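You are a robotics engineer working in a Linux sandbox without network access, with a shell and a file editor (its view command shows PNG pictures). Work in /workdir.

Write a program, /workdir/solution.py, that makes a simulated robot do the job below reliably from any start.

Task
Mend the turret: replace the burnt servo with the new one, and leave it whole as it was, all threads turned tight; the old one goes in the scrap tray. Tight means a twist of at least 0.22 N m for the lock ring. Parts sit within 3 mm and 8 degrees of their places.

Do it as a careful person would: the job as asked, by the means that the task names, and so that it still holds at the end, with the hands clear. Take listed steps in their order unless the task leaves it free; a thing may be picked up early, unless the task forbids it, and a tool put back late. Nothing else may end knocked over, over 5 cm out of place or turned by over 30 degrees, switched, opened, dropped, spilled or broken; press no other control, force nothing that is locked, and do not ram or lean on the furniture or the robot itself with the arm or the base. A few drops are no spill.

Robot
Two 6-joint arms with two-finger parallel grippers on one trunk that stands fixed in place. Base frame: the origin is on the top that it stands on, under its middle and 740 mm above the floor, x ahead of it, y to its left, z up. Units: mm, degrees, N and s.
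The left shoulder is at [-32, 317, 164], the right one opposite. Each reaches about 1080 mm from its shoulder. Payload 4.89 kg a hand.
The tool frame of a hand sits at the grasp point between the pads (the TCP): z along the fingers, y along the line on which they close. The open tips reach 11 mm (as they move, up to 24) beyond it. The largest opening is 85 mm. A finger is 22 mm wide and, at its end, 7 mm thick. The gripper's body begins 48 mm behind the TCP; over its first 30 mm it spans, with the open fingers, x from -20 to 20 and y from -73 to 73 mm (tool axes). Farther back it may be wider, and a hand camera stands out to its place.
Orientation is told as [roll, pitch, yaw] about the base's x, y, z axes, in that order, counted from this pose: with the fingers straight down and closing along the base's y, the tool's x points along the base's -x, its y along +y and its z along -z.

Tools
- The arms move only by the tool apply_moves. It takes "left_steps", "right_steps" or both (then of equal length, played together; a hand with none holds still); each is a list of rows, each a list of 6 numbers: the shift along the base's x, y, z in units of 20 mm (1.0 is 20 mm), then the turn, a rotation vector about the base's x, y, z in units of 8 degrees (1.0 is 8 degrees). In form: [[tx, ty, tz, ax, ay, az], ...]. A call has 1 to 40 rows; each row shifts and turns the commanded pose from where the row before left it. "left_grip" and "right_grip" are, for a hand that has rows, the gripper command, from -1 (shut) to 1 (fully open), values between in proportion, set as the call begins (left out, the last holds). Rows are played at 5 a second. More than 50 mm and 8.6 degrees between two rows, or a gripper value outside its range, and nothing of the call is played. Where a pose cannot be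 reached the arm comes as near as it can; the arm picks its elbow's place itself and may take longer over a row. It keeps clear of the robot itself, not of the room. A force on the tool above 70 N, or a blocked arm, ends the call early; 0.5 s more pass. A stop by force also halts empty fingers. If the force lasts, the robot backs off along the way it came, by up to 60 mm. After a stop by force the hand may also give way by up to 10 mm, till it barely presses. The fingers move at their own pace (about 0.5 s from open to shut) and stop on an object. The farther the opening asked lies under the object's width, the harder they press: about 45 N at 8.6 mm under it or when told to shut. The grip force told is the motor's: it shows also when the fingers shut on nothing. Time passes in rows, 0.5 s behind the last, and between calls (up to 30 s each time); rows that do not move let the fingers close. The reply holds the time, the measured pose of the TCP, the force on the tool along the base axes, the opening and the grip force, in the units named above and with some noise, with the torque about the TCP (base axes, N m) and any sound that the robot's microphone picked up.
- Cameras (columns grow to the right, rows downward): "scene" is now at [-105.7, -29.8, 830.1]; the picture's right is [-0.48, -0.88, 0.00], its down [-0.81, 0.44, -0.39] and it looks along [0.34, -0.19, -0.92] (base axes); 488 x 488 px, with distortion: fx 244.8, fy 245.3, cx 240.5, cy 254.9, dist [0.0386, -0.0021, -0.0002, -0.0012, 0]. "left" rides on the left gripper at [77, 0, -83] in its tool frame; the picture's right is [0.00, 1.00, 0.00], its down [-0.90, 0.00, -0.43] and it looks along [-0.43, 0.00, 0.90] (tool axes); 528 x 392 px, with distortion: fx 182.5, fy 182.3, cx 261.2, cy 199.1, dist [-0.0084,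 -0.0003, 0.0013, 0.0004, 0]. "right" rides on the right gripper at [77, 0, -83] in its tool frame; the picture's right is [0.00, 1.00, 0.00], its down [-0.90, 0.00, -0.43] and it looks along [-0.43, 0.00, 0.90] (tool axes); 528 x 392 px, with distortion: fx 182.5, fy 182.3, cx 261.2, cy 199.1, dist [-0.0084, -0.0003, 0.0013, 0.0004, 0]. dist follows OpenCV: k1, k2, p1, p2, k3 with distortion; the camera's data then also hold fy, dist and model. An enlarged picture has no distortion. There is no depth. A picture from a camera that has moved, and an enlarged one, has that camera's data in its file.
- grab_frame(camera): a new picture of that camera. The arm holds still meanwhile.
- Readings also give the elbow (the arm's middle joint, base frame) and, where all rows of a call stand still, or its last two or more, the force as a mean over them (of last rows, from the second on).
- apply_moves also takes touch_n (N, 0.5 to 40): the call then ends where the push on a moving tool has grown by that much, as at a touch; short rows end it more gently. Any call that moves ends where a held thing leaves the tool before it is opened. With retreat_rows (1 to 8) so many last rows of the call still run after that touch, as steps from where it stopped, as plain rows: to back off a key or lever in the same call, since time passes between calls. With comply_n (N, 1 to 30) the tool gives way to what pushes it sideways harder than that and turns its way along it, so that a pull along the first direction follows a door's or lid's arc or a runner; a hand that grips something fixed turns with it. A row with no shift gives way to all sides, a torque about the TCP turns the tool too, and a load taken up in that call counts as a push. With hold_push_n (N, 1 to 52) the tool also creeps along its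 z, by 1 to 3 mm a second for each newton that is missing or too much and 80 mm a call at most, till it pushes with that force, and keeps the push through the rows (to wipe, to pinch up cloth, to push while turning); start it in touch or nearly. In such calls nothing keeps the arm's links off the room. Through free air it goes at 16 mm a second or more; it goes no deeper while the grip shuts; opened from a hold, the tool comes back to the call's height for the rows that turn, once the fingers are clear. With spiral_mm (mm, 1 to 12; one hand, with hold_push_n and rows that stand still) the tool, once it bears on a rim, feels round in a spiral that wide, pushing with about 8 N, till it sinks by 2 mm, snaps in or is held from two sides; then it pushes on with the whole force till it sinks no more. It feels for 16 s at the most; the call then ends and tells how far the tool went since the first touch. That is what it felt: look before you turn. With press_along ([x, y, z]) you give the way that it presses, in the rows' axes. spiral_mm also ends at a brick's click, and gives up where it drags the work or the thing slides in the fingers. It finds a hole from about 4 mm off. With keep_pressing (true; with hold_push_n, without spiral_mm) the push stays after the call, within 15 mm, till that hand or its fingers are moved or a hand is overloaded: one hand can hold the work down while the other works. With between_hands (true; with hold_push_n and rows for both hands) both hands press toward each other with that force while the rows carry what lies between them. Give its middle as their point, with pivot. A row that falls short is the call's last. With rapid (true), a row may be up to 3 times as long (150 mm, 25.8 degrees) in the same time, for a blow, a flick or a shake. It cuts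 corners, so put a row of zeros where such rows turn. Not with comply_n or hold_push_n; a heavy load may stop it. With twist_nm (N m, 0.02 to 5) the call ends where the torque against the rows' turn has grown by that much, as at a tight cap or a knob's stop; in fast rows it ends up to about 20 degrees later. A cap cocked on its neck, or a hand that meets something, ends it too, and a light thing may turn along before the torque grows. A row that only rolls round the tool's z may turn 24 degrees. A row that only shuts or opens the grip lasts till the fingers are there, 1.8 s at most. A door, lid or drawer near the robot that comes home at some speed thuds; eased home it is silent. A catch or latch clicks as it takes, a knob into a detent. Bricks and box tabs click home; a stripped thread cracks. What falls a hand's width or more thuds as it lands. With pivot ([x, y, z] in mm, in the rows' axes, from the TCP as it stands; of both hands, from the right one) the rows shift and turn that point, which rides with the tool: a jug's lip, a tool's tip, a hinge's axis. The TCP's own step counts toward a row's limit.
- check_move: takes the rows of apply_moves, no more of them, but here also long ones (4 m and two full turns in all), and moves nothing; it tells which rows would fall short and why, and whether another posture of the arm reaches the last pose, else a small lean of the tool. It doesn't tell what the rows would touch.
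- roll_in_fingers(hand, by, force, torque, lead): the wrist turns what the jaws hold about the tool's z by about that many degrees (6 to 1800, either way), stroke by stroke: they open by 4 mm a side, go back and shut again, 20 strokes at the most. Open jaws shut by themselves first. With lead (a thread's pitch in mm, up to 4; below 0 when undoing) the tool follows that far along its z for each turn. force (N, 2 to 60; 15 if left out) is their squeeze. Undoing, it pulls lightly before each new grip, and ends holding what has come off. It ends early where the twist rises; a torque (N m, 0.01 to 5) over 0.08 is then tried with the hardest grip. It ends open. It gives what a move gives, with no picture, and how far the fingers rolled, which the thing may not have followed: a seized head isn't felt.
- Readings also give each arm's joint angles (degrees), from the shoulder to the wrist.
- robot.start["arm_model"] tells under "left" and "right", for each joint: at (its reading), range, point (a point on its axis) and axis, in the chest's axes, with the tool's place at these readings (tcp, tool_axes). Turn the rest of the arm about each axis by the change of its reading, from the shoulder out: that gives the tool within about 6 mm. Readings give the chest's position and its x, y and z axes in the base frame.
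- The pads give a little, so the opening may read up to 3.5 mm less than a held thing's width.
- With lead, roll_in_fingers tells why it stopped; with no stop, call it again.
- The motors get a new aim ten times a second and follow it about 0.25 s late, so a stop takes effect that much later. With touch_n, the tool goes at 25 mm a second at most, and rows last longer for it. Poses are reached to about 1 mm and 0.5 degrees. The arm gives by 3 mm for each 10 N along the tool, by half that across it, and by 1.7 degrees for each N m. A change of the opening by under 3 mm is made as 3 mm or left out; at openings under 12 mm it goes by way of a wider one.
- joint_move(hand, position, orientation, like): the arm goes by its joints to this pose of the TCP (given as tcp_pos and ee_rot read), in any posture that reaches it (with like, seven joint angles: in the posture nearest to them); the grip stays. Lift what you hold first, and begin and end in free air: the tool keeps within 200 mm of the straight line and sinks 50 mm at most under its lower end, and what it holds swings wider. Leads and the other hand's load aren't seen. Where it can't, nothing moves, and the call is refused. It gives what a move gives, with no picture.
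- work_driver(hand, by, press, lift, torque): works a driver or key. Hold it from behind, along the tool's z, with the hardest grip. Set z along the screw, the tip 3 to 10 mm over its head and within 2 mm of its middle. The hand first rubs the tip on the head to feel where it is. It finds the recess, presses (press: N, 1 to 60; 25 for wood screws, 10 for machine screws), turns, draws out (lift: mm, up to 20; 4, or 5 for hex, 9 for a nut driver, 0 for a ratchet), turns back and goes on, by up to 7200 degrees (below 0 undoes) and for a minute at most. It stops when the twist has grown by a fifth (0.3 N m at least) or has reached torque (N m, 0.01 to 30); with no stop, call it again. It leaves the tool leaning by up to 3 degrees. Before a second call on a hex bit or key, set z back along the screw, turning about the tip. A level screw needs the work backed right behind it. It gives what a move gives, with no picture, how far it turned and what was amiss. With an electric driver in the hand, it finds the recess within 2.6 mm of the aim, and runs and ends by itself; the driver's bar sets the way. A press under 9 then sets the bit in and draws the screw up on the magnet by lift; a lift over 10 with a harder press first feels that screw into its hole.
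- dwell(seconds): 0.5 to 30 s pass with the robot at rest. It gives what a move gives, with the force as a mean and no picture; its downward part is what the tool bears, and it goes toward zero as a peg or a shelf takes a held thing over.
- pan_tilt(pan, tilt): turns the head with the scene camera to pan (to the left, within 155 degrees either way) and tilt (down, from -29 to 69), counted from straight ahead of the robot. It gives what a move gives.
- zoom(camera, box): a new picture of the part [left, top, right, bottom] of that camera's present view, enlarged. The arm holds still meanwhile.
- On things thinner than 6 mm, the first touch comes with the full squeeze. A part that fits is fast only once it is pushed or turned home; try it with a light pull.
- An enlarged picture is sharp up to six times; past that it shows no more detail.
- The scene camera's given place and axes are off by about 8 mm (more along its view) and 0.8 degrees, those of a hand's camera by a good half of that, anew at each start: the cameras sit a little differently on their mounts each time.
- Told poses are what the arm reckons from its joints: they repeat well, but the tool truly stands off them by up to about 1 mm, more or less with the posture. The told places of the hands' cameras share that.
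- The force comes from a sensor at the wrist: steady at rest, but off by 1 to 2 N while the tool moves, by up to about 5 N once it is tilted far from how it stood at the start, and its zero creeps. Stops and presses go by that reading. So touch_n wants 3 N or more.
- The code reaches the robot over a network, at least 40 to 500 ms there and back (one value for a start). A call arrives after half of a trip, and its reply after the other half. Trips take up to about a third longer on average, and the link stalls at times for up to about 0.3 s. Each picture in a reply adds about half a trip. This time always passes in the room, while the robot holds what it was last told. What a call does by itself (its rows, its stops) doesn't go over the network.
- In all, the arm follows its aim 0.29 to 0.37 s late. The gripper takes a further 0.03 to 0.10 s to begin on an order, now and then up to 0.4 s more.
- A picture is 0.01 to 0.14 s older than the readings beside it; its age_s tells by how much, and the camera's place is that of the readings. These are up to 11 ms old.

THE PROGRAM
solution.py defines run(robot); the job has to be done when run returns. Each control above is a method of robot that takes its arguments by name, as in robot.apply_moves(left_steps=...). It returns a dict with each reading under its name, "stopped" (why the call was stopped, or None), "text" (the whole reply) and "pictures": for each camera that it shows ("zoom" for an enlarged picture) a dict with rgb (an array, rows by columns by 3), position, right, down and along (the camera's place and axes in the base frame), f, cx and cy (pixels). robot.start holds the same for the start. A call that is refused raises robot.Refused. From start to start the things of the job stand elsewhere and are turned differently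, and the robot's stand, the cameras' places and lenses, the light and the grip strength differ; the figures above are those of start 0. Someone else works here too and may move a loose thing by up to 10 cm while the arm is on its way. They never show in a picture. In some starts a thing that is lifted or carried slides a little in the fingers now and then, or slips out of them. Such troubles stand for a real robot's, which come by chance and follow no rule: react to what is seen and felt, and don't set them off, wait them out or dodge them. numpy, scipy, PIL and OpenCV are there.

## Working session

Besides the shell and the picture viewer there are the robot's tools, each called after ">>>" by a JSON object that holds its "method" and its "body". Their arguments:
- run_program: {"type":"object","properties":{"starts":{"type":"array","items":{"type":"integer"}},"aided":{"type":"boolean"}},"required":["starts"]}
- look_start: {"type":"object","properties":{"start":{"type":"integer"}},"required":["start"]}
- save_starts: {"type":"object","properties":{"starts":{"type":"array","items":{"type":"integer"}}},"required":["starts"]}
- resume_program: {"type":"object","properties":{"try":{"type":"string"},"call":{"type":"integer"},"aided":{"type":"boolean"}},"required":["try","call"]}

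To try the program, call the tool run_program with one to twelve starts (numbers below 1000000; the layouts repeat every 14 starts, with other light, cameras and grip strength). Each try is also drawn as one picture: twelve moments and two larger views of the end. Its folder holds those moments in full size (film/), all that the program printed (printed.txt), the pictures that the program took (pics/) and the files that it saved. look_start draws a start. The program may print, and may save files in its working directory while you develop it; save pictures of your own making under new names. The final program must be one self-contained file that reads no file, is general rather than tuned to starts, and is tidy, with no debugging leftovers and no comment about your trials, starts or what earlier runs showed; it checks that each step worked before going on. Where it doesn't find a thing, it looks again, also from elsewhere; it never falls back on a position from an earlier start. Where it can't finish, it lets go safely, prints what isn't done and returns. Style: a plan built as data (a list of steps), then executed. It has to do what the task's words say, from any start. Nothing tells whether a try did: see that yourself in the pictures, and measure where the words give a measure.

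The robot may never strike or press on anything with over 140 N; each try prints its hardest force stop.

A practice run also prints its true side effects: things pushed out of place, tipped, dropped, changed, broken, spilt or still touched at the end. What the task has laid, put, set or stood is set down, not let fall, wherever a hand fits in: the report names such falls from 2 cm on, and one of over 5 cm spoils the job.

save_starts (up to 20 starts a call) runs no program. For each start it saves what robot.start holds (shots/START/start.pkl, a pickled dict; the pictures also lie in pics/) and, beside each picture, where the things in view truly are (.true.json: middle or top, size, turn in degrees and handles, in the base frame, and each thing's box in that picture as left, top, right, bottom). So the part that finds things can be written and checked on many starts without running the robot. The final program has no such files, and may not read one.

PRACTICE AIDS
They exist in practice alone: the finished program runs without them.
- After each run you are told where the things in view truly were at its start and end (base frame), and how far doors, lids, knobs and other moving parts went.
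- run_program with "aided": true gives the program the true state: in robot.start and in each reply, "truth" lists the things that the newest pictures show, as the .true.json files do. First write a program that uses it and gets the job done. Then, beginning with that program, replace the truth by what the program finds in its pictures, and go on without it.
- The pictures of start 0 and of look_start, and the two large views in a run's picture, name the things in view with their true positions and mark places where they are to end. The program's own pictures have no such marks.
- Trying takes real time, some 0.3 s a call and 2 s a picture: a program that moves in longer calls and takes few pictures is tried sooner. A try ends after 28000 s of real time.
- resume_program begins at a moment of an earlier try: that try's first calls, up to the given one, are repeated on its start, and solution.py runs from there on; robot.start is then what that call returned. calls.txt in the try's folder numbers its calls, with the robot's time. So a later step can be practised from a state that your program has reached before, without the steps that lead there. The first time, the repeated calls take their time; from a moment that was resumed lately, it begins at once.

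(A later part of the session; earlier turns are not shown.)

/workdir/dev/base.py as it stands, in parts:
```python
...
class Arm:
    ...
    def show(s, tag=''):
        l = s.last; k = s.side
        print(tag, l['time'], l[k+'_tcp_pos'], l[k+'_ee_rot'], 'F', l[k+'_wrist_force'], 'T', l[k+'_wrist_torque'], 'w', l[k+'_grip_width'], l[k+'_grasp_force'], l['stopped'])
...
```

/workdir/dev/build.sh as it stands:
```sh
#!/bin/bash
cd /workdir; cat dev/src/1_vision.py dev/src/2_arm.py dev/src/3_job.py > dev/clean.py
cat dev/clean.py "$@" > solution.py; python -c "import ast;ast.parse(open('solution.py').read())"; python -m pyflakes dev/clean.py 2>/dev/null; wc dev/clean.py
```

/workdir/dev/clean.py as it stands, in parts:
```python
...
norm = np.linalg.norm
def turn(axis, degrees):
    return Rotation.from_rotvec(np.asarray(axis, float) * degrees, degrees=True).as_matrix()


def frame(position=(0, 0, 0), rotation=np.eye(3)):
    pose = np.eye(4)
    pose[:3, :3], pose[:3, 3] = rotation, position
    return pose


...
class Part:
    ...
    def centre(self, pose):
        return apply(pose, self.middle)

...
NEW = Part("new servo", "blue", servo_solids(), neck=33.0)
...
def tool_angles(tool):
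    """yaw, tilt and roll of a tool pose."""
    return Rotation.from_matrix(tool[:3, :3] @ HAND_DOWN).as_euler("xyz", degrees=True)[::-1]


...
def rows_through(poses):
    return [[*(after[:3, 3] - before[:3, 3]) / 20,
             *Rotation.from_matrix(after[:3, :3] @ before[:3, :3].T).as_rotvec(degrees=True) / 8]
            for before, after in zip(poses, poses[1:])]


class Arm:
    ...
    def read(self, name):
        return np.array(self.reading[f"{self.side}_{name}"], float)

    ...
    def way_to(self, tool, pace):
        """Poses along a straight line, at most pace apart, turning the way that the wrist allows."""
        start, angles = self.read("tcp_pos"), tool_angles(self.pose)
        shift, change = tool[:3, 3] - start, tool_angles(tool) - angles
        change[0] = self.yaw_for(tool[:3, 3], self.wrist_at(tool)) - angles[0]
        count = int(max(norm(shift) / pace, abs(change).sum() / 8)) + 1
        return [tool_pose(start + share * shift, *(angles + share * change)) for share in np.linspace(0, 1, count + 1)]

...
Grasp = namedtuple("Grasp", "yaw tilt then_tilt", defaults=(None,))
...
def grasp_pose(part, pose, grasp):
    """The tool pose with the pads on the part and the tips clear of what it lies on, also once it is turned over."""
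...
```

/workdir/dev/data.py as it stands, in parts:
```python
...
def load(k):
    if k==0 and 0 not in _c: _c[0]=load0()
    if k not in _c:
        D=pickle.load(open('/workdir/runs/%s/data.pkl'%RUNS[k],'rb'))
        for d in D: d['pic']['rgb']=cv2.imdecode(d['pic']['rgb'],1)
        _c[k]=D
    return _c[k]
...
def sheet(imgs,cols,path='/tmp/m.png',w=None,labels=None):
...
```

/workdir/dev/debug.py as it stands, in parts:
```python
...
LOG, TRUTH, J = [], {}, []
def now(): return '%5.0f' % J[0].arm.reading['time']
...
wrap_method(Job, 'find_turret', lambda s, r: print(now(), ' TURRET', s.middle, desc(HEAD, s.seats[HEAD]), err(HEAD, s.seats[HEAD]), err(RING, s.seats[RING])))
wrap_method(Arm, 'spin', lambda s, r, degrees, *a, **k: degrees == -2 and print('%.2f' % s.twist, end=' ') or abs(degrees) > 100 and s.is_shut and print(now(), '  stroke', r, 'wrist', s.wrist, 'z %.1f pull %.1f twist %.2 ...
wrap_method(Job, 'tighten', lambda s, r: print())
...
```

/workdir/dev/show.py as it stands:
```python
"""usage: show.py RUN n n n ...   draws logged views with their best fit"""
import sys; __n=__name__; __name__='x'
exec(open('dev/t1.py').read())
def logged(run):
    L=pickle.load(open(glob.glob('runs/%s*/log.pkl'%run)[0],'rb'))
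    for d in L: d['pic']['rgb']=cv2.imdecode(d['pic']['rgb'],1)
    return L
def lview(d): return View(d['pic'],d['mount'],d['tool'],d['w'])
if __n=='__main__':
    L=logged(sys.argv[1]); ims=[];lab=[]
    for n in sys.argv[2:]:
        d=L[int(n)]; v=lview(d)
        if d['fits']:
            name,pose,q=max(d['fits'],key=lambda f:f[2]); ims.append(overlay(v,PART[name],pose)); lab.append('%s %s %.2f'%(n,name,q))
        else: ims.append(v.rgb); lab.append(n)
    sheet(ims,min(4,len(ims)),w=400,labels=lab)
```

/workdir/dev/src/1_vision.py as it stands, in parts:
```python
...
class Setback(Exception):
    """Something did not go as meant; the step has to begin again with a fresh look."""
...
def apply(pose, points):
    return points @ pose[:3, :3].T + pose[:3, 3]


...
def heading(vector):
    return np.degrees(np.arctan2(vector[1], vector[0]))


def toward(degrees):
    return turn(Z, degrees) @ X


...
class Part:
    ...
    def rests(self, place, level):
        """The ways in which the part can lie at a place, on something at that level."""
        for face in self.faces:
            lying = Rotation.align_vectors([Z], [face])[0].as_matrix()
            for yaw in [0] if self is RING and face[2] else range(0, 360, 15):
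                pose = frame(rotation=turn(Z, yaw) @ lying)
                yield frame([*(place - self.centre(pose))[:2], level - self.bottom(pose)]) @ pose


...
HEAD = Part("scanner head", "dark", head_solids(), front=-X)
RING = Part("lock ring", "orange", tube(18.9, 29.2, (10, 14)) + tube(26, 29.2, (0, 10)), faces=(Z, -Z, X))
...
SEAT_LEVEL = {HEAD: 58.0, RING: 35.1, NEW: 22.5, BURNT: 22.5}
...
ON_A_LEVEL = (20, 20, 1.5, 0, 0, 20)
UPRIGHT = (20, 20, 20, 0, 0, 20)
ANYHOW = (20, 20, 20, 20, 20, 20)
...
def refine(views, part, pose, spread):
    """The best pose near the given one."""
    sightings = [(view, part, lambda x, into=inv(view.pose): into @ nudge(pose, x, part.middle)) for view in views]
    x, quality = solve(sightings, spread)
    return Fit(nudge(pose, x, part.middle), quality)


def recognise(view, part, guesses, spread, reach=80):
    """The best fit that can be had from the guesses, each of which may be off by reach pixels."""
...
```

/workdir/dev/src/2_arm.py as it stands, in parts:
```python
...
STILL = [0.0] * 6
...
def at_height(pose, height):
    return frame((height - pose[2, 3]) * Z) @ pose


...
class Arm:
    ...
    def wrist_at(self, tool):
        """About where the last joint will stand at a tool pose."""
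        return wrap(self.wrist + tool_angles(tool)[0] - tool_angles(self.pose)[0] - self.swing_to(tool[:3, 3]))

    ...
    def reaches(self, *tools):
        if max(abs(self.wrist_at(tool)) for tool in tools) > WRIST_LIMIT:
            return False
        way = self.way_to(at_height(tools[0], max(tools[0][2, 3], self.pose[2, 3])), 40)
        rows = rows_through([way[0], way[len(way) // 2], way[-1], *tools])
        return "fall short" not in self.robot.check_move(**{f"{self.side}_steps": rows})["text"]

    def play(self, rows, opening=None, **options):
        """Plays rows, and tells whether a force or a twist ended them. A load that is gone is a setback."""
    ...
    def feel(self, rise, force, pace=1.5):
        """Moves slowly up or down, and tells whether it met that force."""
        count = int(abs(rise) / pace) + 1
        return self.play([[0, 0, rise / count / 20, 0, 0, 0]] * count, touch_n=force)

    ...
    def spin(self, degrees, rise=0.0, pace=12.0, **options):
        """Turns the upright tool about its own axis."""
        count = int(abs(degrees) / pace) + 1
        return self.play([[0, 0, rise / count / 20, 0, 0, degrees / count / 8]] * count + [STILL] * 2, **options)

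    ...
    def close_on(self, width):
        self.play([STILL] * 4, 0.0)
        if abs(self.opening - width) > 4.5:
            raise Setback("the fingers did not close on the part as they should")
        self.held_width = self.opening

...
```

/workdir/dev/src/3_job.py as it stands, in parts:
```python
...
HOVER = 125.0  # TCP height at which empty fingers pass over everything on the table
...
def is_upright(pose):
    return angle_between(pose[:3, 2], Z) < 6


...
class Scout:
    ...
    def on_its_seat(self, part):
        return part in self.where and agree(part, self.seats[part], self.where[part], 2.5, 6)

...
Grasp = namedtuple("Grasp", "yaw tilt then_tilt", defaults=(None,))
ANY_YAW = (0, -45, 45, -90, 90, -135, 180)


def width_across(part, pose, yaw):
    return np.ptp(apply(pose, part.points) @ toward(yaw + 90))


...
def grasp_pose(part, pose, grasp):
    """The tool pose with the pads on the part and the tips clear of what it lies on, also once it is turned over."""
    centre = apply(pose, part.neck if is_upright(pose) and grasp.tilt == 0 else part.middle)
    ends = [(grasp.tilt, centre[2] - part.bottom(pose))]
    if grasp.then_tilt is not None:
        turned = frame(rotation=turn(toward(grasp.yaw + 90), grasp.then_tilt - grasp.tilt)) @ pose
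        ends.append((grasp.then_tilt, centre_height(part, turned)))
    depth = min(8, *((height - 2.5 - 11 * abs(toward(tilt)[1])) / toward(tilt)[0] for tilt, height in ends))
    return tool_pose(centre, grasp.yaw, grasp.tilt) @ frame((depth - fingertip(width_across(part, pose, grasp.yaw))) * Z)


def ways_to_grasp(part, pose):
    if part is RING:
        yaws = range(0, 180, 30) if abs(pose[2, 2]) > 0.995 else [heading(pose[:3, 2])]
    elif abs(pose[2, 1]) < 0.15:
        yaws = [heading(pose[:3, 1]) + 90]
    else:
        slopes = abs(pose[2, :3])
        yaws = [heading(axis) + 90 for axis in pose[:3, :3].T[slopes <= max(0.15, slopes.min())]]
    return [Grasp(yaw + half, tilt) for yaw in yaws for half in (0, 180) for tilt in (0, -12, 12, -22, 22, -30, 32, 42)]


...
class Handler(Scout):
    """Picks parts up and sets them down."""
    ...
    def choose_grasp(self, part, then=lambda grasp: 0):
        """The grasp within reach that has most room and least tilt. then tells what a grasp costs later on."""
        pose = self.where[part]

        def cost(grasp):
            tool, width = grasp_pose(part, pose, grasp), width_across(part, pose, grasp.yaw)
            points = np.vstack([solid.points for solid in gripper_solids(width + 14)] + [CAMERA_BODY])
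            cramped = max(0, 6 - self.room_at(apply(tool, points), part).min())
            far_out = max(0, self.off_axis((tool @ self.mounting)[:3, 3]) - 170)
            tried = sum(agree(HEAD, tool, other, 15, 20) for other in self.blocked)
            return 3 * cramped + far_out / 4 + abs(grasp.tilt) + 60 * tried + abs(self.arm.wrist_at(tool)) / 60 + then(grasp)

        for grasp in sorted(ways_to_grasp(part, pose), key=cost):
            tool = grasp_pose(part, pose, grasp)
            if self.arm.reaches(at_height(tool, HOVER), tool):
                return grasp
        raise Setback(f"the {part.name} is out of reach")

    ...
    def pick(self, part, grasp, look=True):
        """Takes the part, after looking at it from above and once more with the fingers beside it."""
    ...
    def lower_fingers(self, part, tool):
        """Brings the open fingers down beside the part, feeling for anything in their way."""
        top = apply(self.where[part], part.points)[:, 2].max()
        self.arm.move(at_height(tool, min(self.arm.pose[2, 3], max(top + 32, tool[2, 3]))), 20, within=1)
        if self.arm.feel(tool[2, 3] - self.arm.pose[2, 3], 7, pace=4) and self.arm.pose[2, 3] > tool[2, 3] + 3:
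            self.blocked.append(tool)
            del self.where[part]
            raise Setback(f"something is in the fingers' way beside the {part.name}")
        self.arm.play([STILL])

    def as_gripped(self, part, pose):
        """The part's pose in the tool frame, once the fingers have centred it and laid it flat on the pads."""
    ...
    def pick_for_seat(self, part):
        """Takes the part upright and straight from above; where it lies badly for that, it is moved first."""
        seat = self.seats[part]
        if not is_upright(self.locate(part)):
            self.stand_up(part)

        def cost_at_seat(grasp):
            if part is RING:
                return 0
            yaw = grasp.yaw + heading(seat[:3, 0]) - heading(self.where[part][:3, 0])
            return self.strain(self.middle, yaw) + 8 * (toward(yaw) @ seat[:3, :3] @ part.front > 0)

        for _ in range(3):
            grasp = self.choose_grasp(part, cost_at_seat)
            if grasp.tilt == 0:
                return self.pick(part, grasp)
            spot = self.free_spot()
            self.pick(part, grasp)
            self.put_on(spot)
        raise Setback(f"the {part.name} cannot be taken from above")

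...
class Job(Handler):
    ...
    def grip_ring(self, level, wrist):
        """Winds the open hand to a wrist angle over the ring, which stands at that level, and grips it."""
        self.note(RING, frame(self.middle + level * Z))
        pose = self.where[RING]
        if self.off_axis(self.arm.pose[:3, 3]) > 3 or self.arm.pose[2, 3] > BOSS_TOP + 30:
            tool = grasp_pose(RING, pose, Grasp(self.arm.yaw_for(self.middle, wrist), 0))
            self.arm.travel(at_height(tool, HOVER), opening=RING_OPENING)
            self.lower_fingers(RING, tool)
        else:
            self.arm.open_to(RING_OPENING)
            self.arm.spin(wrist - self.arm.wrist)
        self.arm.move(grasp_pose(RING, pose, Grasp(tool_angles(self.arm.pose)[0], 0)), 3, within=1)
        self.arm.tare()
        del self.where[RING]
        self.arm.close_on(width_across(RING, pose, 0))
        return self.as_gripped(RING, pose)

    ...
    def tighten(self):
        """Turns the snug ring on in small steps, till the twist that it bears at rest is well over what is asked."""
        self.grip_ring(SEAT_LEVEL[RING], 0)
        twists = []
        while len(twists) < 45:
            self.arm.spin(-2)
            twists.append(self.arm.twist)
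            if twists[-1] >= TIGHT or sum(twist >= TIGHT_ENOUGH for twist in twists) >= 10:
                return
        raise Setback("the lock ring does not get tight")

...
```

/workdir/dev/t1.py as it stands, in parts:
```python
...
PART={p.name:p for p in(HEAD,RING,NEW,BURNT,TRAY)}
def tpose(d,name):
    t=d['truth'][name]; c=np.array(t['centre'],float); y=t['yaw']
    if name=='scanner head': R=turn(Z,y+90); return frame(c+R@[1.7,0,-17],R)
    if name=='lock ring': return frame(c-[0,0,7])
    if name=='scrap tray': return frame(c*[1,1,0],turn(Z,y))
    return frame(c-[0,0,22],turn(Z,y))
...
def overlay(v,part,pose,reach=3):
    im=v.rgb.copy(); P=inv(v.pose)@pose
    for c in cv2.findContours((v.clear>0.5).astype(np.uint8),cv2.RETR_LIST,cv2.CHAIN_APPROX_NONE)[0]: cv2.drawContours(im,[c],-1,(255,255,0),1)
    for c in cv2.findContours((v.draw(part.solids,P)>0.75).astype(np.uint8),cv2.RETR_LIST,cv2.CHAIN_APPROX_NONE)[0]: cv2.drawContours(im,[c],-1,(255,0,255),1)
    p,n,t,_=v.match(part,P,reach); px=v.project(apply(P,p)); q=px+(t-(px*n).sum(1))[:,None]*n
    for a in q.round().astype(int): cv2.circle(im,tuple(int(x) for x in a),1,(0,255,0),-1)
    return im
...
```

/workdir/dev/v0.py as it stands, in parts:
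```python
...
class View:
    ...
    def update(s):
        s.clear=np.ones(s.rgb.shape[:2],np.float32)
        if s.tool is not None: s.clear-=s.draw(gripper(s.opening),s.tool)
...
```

```bash
cd /workdir && head -12 dev/t1.py; python - <<'E'
import pickle, numpy as np
exec(open('dev/clean.py').read())
L=pickle.load(open('runs/022_start0/log.pkl','rb'))
np.set_printoptions(precision=1,suppress=True)
for n in (27,28,29,30): 
    t=L[n]['tool']; print(n,t[:3,3],tool_angles(t),L[n]['w'],[(f[0],NEW.centre(f[1]),f[2]) for f in L[n]['fits']])
pose = frame([164, -328, 2], turn(Z, 107))
print(grasp_pose(NEW,pose,Grasp(-73,-30))[:3,3])
E
sed -n 60,90p dev/aided.py
```

```text
import sys,time; sys.path.insert(0,'dev')
from data import *
exec(open('dev/src/1_vision.py').read())
np.set_printoptions(precision=2,suppress=True,linewidth=170)
PART={p.name:p for p in(HEAD,RING,NEW,BURNT,TRAY)}
def tpose(d,name):
    t=d['truth'][name]; c=np.array(t['centre'],float); y=t['yaw']
    if name=='scanner head': R=turn(Z,y+90); return frame(c+R@[1.7,0,-17],R)
    if name=='lock ring': return frame(c-[0,0,7])
    if name=='scrap tray': return frame(c*[1,1,0],turn(Z,y))
    return frame(c-[0,0,22],turn(Z,y))
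NOM=frame([77,0,-83.5],Rotation.from_matrix(np.array([[0,1,0],[-.902,0,-.431],[-.431,0,.902]]).T).as_matrix())
27 [ 305.4 -265.2  310.1] [0.3 0.  0. ] 29.6 []
28 [ 174.1 -362.3  125.6] [-73.6 -30.   -0. ] 32.8 [('new servo', array([ 164.7, -328.4,   23.2]), np.float64(0.9583333333333334)), ('new servo', array([ 164.5, -328. ,   24.1]), np.float64(0.8453237410071942))]
29 [ 162.5 -320.9   48.3] [-73.1 -30.   -0. ] 32.8 [('new servo', array([ 164.5, -328. ,   24.1]), np.float64(0.8453237410071942)), ('new servo', array([ 164.4, -328.2,   24.1]), np.float64(0.8037383177570093))]
30 [ 162.6 -320.6  124.9] [-73.1 -30.   -0. ] 32.8 []
[ 161.6 -320.2   38.2]
    if name=='scanner head': y+=90; c=c+1.7*dirv(y)
    return c,y
def feasible(h,poses):
    p,R=h.p,h.R; rows=[]; y0=h.yaw
    poses=[(p,(y0+poses[0][1])/2,0)]+poses
    for q,y,t in poses:
        R2=rot_of([0,t,y]); rows.append(list((q-p)/20)+list(Rot.from_matrix(R2@R.T).as_rotvec(degrees=True)/8)); p,R=q,R2
    return 'every row' in h.r.check_move(left_steps=rows)['text']
def pick(h,name,up,reach,opening):
    for k in range(4):
        c,y=pose(h,name)
        if name=='lock ring': y=0
        ys=sorted([(y+240)%360-240,(y+420)%360-240],key=lambda a:abs(a+65))
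        if name=='scanner head': ys=sorted(ys,key=abs)
        for t,yy in [(t,yy) for t in (0,-12,12,-20,20,-30,30) for yy in ys]:
            z=rot_of([0,t,yy])[:,2]; g=c+[0,0,up]-z*reach
            if feasible(h,[(np.array([g[0],g[1],125.]),yy,t),(g-z*45,yy,t),(g,yy,t)]): break
        else: print('no grasp'); return None
        h.to([h.p[0],h.p[1],max(h.p[2],120)]); h.to([*(g-z*45)[:2],max(120,g[2]+45)],yy,t,grip=opening); h.frame('over '+name)
        if np.linalg.norm(pose(h,name)[0]-c)>3: continue
        h.to(g-z*45); h.zoom('near '+name,c,45)
        if np.linalg.norm(pose(h,name)[0]-c)>3: continue
        h.to(g,mm=15); h.inhand('open '+name)
        if np.linalg.norm(pose(h,name)[0]-c)>3: continue
        h.grip(0); h.held=name; h.rel=None; h.mv(Z); h.inhand('shut '+name)
        print('picked',name,h.last['time'],'yaw',yy,'tilt',t,'w',h.w)
        return c-h.p,y
def lost(h,lo):
    if h.w<lo:
        print('  LOST',h.held,h.known[h.held]); n=h.held; h.held=None; h.mv(Z*5,85); h.to([h.p[0],h.p[1],170],tilt=0); h.frame('lost '+n); h.zoom('lost '+n,h.c(n),60); print(h.known[n]); raise StopIteration
def put(h,xy,ztouch,opening,lo):
```

```bash
cd /workdir && python - <<'E'
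import re
def sub(f, a, b, n=1):
    s=open(f).read(); assert s.count(a)>=1, a
    if n==1: assert s.count(a)==1, (a, s.count(a))
    open(f,'w').write(s.replace(a,b))
V,A,J=['dev/src/'+x for x in ('1_vision.py','2_arm.py','3_job.py')]
sub(V,'''        """The ways in which the part can lie at a place, on something at that level."""
        for face in self.faces:
''','''        """The ways in which the part can lie at a place, on something at that level. On its seat it is upright."""
        for face in [Z] if abs(level - SEAT_LEVEL.get(self, np.inf)) < 1 else self.faces:
''')
sub(J,'''def width_across(part, pose, yaw):
    return np.ptp(apply(pose, part.points) @ toward(yaw + 90))
''','''GRIP_DEPTH = 8.0


def by_the_neck(pose, grasp):
    return is_upright(pose) and grasp.tilt == 0


def by_the_sides(part, pose, grasp):
    return part is RING or abs(toward(grasp.yaw + 90) @ pose[:3, 1]) > 0.7


def width_across(part, pose, grasp):
    points = part.points[part.points[:, 2] > part.neck[2] - GRIP_DEPTH] if by_the_neck(pose, grasp) else part.points
    return np.ptp(apply(pose, points) @ toward(grasp.yaw + 90))
''')
sub(J,'''ANY_YAW = (0, -45, 45, -90, 90, -135, 180)


GRIP_DEPTH''','''ANY_YAW = (0, -45, 45, -90, 90, -135, 180)
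GRIP_DEPTH''')
sub(J,"part.neck if is_upright(pose) and grasp.tilt == 0 else part.middle","part.neck if by_the_neck(pose, grasp) else part.middle")
sub(J,"depth = min(8, ","depth = min(GRIP_DEPTH, ")
sub(J,"width_across(part, pose, grasp.yaw)","width_across(part, pose, grasp)",0)
sub(J,"self.arm.close_on(width_across(RING, pose, 0))","self.arm.close_on(width_across(RING, pose, Grasp(0, 0)))")
sub(J,'''    elif abs(pose[2, 1]) < 0.15:
        yaws = [heading(pose[:3, 1]) + 90]
''','')
sub(J,'''            return 3 * cramped + far_out / 4 + abs(grasp.tilt) + 60 * tried + abs(self.arm.wrist_at(tool)) / 60 + then(grasp)
''','''            return (3 * cramped + far_out / 4 + abs(grasp.tilt) + 20 * (not by_the_sides(part, pose, grasp))
                    + 60 * tried + abs(self.arm.wrist_at(tool)) / 60 + then(grasp))
''')
sub(J,"if self.arm.reaches(at_height(tool, HOVER), tool):\n                return grasp","if self.arm.reaches(at_height(tool, HOVER), frame(-10 * Z) @ tool):\n                return grasp")
sub(J,'''        if self.arm.feel(tool[2, 3] - self.arm.pose[2, 3], 7, pace=4) and self.arm.pose[2, 3] > tool[2, 3] + 3:
            self.blocked.append(tool)
            del self.where[part]
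            raise Setback(f"something is in the fingers' way beside the {part.name}")
        self.arm.play([STILL])
''','''        self.arm.feel(tool[2, 3] - self.arm.pose[2, 3], 7, pace=4)
        self.arm.play([STILL])
        if self.arm.pose[2, 3] > tool[2, 3] + 3:
            self.blocked.append(tool)
            del self.where[part]
            raise Setback(f"the fingers do not get down beside the {part.name}")
''')
sub(J,'''            if grasp.tilt == 0:
                return self.pick(part, grasp)''','''            if grasp.tilt == 0 and by_the_sides(part, self.where[part], grasp):
                return self.pick(part, grasp)''')
sub(J,'''        while len(twists) < 45:
            self.arm.spin(-2)''','''        while len(twists) < 70:
            self.arm.spin(-1.2)''')
sub(J,"for twist in twists) >= 10:","for twist in twists) >= 16:")
sub('dev/debug.py',"degrees == -2 and","degrees == -1.2 and")
E
dev/build.sh; cat > dev/t7.py <<'E'
import sys; __name__='y'
exec(open('dev/show.py').read())
import os
for run in sorted(glob.glob('runs/02[0-2]_*')):
    if not os.path.exists(run+'/log.pkl'): continue
    L=logged(os.path.basename(run))
    for n,d in enumerate(L[:26]):
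        if d['fits'] and d['fits'][0][0]=='scanner head' and d['tool'][2,3]>300:
            v=lview(d); T=tpose(d,'scanner head'); out=[]
            G=list(HEAD.rests(HEAD.centre(T)+[8,5,0],58.0))
            for sp in (ON_A_LEVEL,UPRIGHT,ANYHOW):
                f=recognise(v,HEAD,G,sp,105); out.append('%.2f yaw %4.0f z %4.1f'%(f.quality,heading(f.pose[:3,0]),f.pose[2,3]))
            f=refine([v],HEAD,f.pose@frame(rotation=turn(Z,180)),UPRIGHT)
            print(run,n,out,'flipped %.2f'%f.quality)
E
python dev/t7.py
```

```text
 1258  7120 60423 dev/clean.py
runs/020_start8 1 ['0.00 yaw    0 z 58.0', '0.00 yaw    0 z 58.0', '0.00 yaw    0 z 58.0'] flipped 0.00
runs/020_start8 2 ['0.00 yaw    0 z 58.0', '0.00 yaw    0 z 58.0', '0.00 yaw    0 z 58.0'] flipped 0.00
runs/020_start8 15 ['0.00 yaw    0 z 58.0', '0.00 yaw    0 z 58.0', '0.00 yaw    0 z 58.0'] flipped 0.00
runs/020_start8 16 ['0.00 yaw    0 z 58.0', '0.00 yaw    0 z 58.0', '0.00 yaw    0 z 58.0'] flipped 0.00
runs/020_start8 18 ['0.00 yaw    0 z 58.0', '0.00 yaw    0 z 58.0', '0.00 yaw    0 z 58.0'] flipped 0.00
runs/020_start8 19 ['0.00 yaw    0 z 58.0', '0.00 yaw    0 z 58.0', '0.00 yaw    0 z 58.0'] flipped 0.00
runs/021_start1 2 ['0.72 yaw   -1 z 58.0', '0.72 yaw   -1 z 57.9', '0.73 yaw   -1 z 60.6'] flipped 0.55
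runs/021_start1 4 ['0.94 yaw   -1 z 56.4', '0.95 yaw   -0 z 54.0', '0.98 yaw   -0 z 55.0'] flipped 0.71
runs/021_start8 2 ['0.74 yaw   -1 z 58.0', '0.75 yaw   -1 z 57.9', '0.66 yaw   -1 z 65.4'] flipped 0.51
runs/021_start8 4 ['0.85 yaw   -0 z 56.9', '0.86 yaw    0 z 52.9', '0.85 yaw    0 z 53.3'] flipped 0.69
runs/022_start0 2 ['0.73 yaw   -1 z 58.0', '0.76 yaw   -0 z 65.7', '0.73 yaw    0 z 60.8'] flipped 0.43
runs/022_start0 4 ['0.90 yaw    1 z 59.3', '0.88 yaw    1 z 62.9', '0.88 yaw    1 z 62.9'] flipped 0.65
runs/022_start3 2 ['0.72 yaw   -1 z 57.3', '0.71 yaw   -0 z 52.6', '0.67 yaw   -0 z 64.6'] flipped 0.29
runs/022_start3 4 ['0.91 yaw    0 z 58.4', '0.90 yaw    0 z 59.1', '0.65 yaw    0 z 58.8'] flipped 0.56
runs/022_start4 2 ['0.71 yaw   -2 z 57.3', '0.76 yaw   -1 z 50.0', '0.64 yaw   -1 z 57.6'] flipped 0.40
runs/022_start4 4 ['0.58 yaw   -1 z 56.9', '0.86 yaw   -0 z 47.5', '0.84 yaw   -0 z 47.8'] flipped 0.62
runs/022_start4 7 ['0.69 yaw   -1 z 57.4', '0.75 yaw   -1 z 51.0', '0.64 yaw   -1 z 57.5'] flipped 0.36
runs/022_start4 9 ['0.66 yaw   -1 z 57.0', '0.95 yaw   -0 z 49.0', '0.75 yaw   -0 z 48.9'] flipped 0.61
runs/022_start4 12 ['0.65 yaw   -3 z 57.5', '0.75 yaw   -1 z 49.5', '0.64 yaw   -2 z 60.9'] flipped 0.31
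runs/022_start4 14 ['0.53 yaw   -1 z 56.9', '0.93 yaw   -0 z 47.7', '0.76 yaw   -0 z 47.3'] flipped 0.60
runs/022_start4 17 ['0.66 yaw   -2 z 57.6', '0.71 yaw   -1 z 49.9', '0.76 yaw   -1 z 57.2'] flipped 0.60
runs/022_start4 19 ['0.56 yaw   -1 z 57.0', '0.88 yaw   -0 z 48.1', '0.88 yaw   -0 z 48.4'] flipped 0.65
runs/022_start4 22 ['0.64 yaw   -2 z 57.3', '0.73 yaw   -1 z 49.1', '0.74 yaw   -1 z 55.1'] flipped 0.50
runs/022_start4 24 ['0.53 yaw   -1 z 57.6', '0.88 yaw   -0 z 45.4', '0.98 yaw   -0 z 48.1'] flipped 0.70
runs/022_start5 2 ['0.71 yaw   -1 z 57.9', '0.70 yaw   -1 z 57.6', '0.78 yaw   -1 z 61.0'] flipped 0.56
runs/022_start5 4 ['0.84 yaw   -0 z 56.7', '0.95 yaw   -0 z 54.0', '0.68 yaw   -0 z 55.8'] flipped 0.44
runs/022_start7 2 ['0.56 yaw   -0 z 57.6', '0.59 yaw   -0 z 54.0', '0.66 yaw   -0 z 64.1'] flipped 0.35
runs/022_start7 4 ['0.93 yaw    0 z 57.4', '0.95 yaw    0 z 55.9', '0.95 yaw    0 z 55.6'] flipped 0.67
runs/022_start9 2 ['0.75 yaw   -1 z 58.0', '0.72 yaw   -1 z 65.2', '0.78 yaw   -1 z 69.6'] flipped 0.59
runs/022_start9 4 ['0.82 yaw   -0 z 59.1', '0.87 yaw   -0 z 63.1', '0.86 yaw   -0 z 63.6'] flipped 0.62
```

```bash
cd /workdir && cat > /tmp/v.py <<'E'
import sys; __name__='y'
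exec(open('dev/show.py').read())
ims=[]
for run,n in (('022_start7',2),('022_start4',2),('022_start4',4),('022_start7',20),('022_start7',29),('022_start7',30),('022_start7',31),('022_start3',29)):
    d=logged(run)[n]; v=lview(d)
    name,pose,q=max(d['fits'],key=lambda f:f[2])
    if name=='scanner head' and n<10: pose=recognise(v,HEAD,list(HEAD.rests(HEAD.centre(pose),58.0)),ON_A_LEVEL,105).pose
    ims.append(overlay(v,PART[name],pose))
sheet(ims,4,w=440)
E
python /tmp/v.py
```

```text
(no output)
```

View /tmp/m.png

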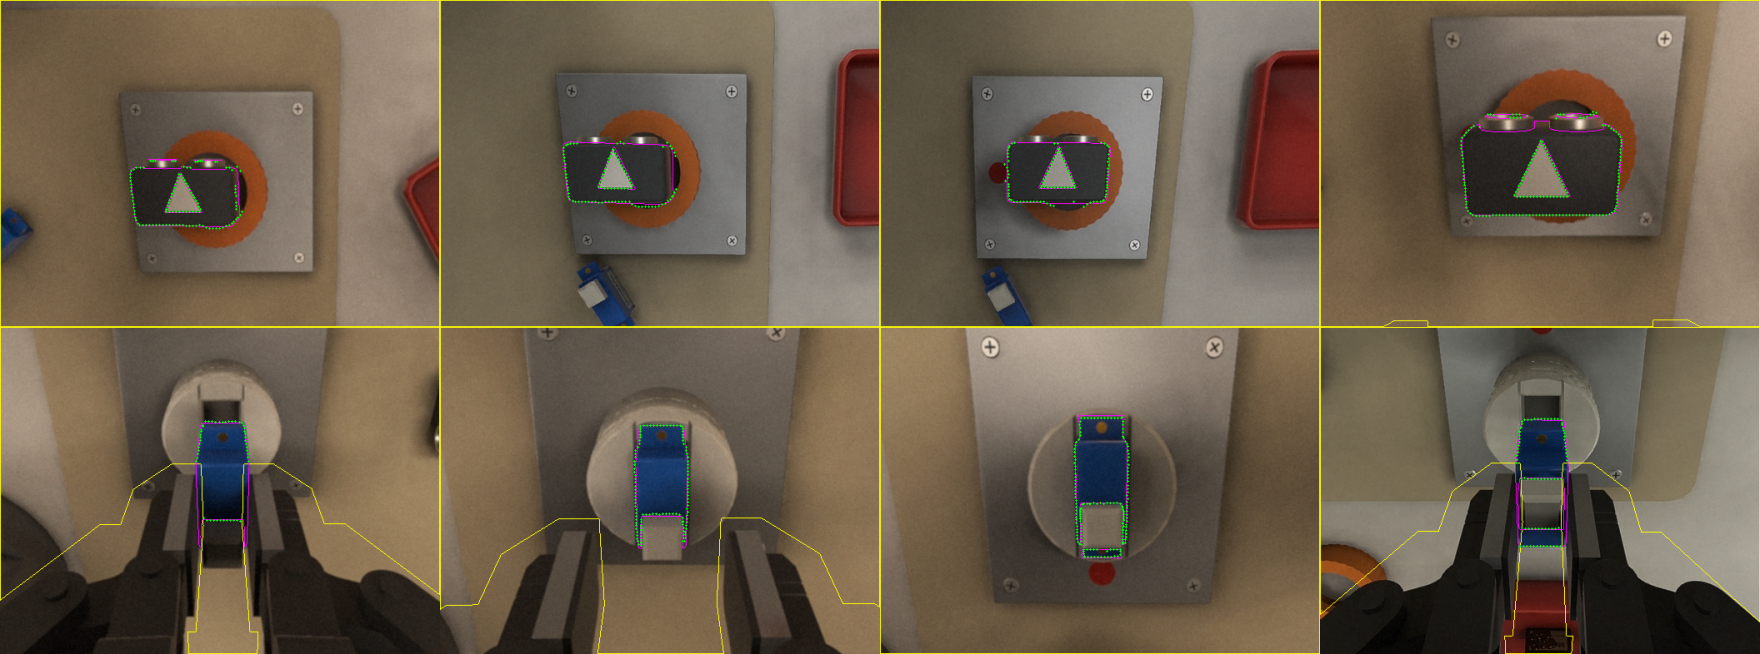

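```bash
cd /workdir && sed -i 's/self.where\[part\], 2.5, 6)/self.where[part], 3.5, 6)/' dev/src/3_job.py && cat > dev/faults.py <<'E'

# ================= dev only: dropped parts
import zlib
ATTEMPTS = 6
F = dict(armed=False, rng=None, now=False, P=0.8, tilt=0.0)
_co = carry_out
def carry_out(job, step):
    if F['rng'] is None: F['rng'] = np.random.default_rng(zlib.crc32(job.robot.start['pictures']['left']['rgb'].tobytes()))
    F['armed'] = F['rng'].random() < F['P']
    ok = _co(job, step); pickle.dump(LOG, open('log.pkl', 'wb')); return ok
_carry = Handler.carry_over
def carry_over(s, tool):
    F['now'], F['armed'] = F['armed'], False
    try: _carry(s, tool)
    finally: F['now'] = False
Handler.carry_over = carry_over
_move = Arm.move
def move(s, tool, pace=30.0, **k):
    if F['now'] and norm((tool - s.pose)[:2, 3]) > 5:
        F['now'] = False
        rows = rows_through(s.way_to(tool, pace)); n = int(F['rng'].integers(0, len(rows) + 1)); w = s.opening
        name = J[0].held.name
        if n: s.play(rows[:n])
        r = s.robot.apply_moves(left_steps=(rows[n:n + 3] or [STILL]) + [STILL], left_grip=min(w + 14, 85) / 42.5 - 1)
        r = s.robot.apply_moves(left_steps=[STILL] * 4, left_grip=-1); s.reading.update(r)
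        s.robot.grab_frame(camera='left'); t = TRUTH[name]
        print(now(), '!! DROP', name, n, 'of', len(rows), 'tcp', s.read('tcp_pos'), '->', t['centre'], 'yaw', t['yaw'], 'tilt', t['tilt'])
        s.play([STILL])
    return _move(s, tool, pace, **k)
Arm.move = move
E
dev/build.sh dev/debug.py dev/faults.py
```

```text
 1258  7120 60423 dev/clean.py
```

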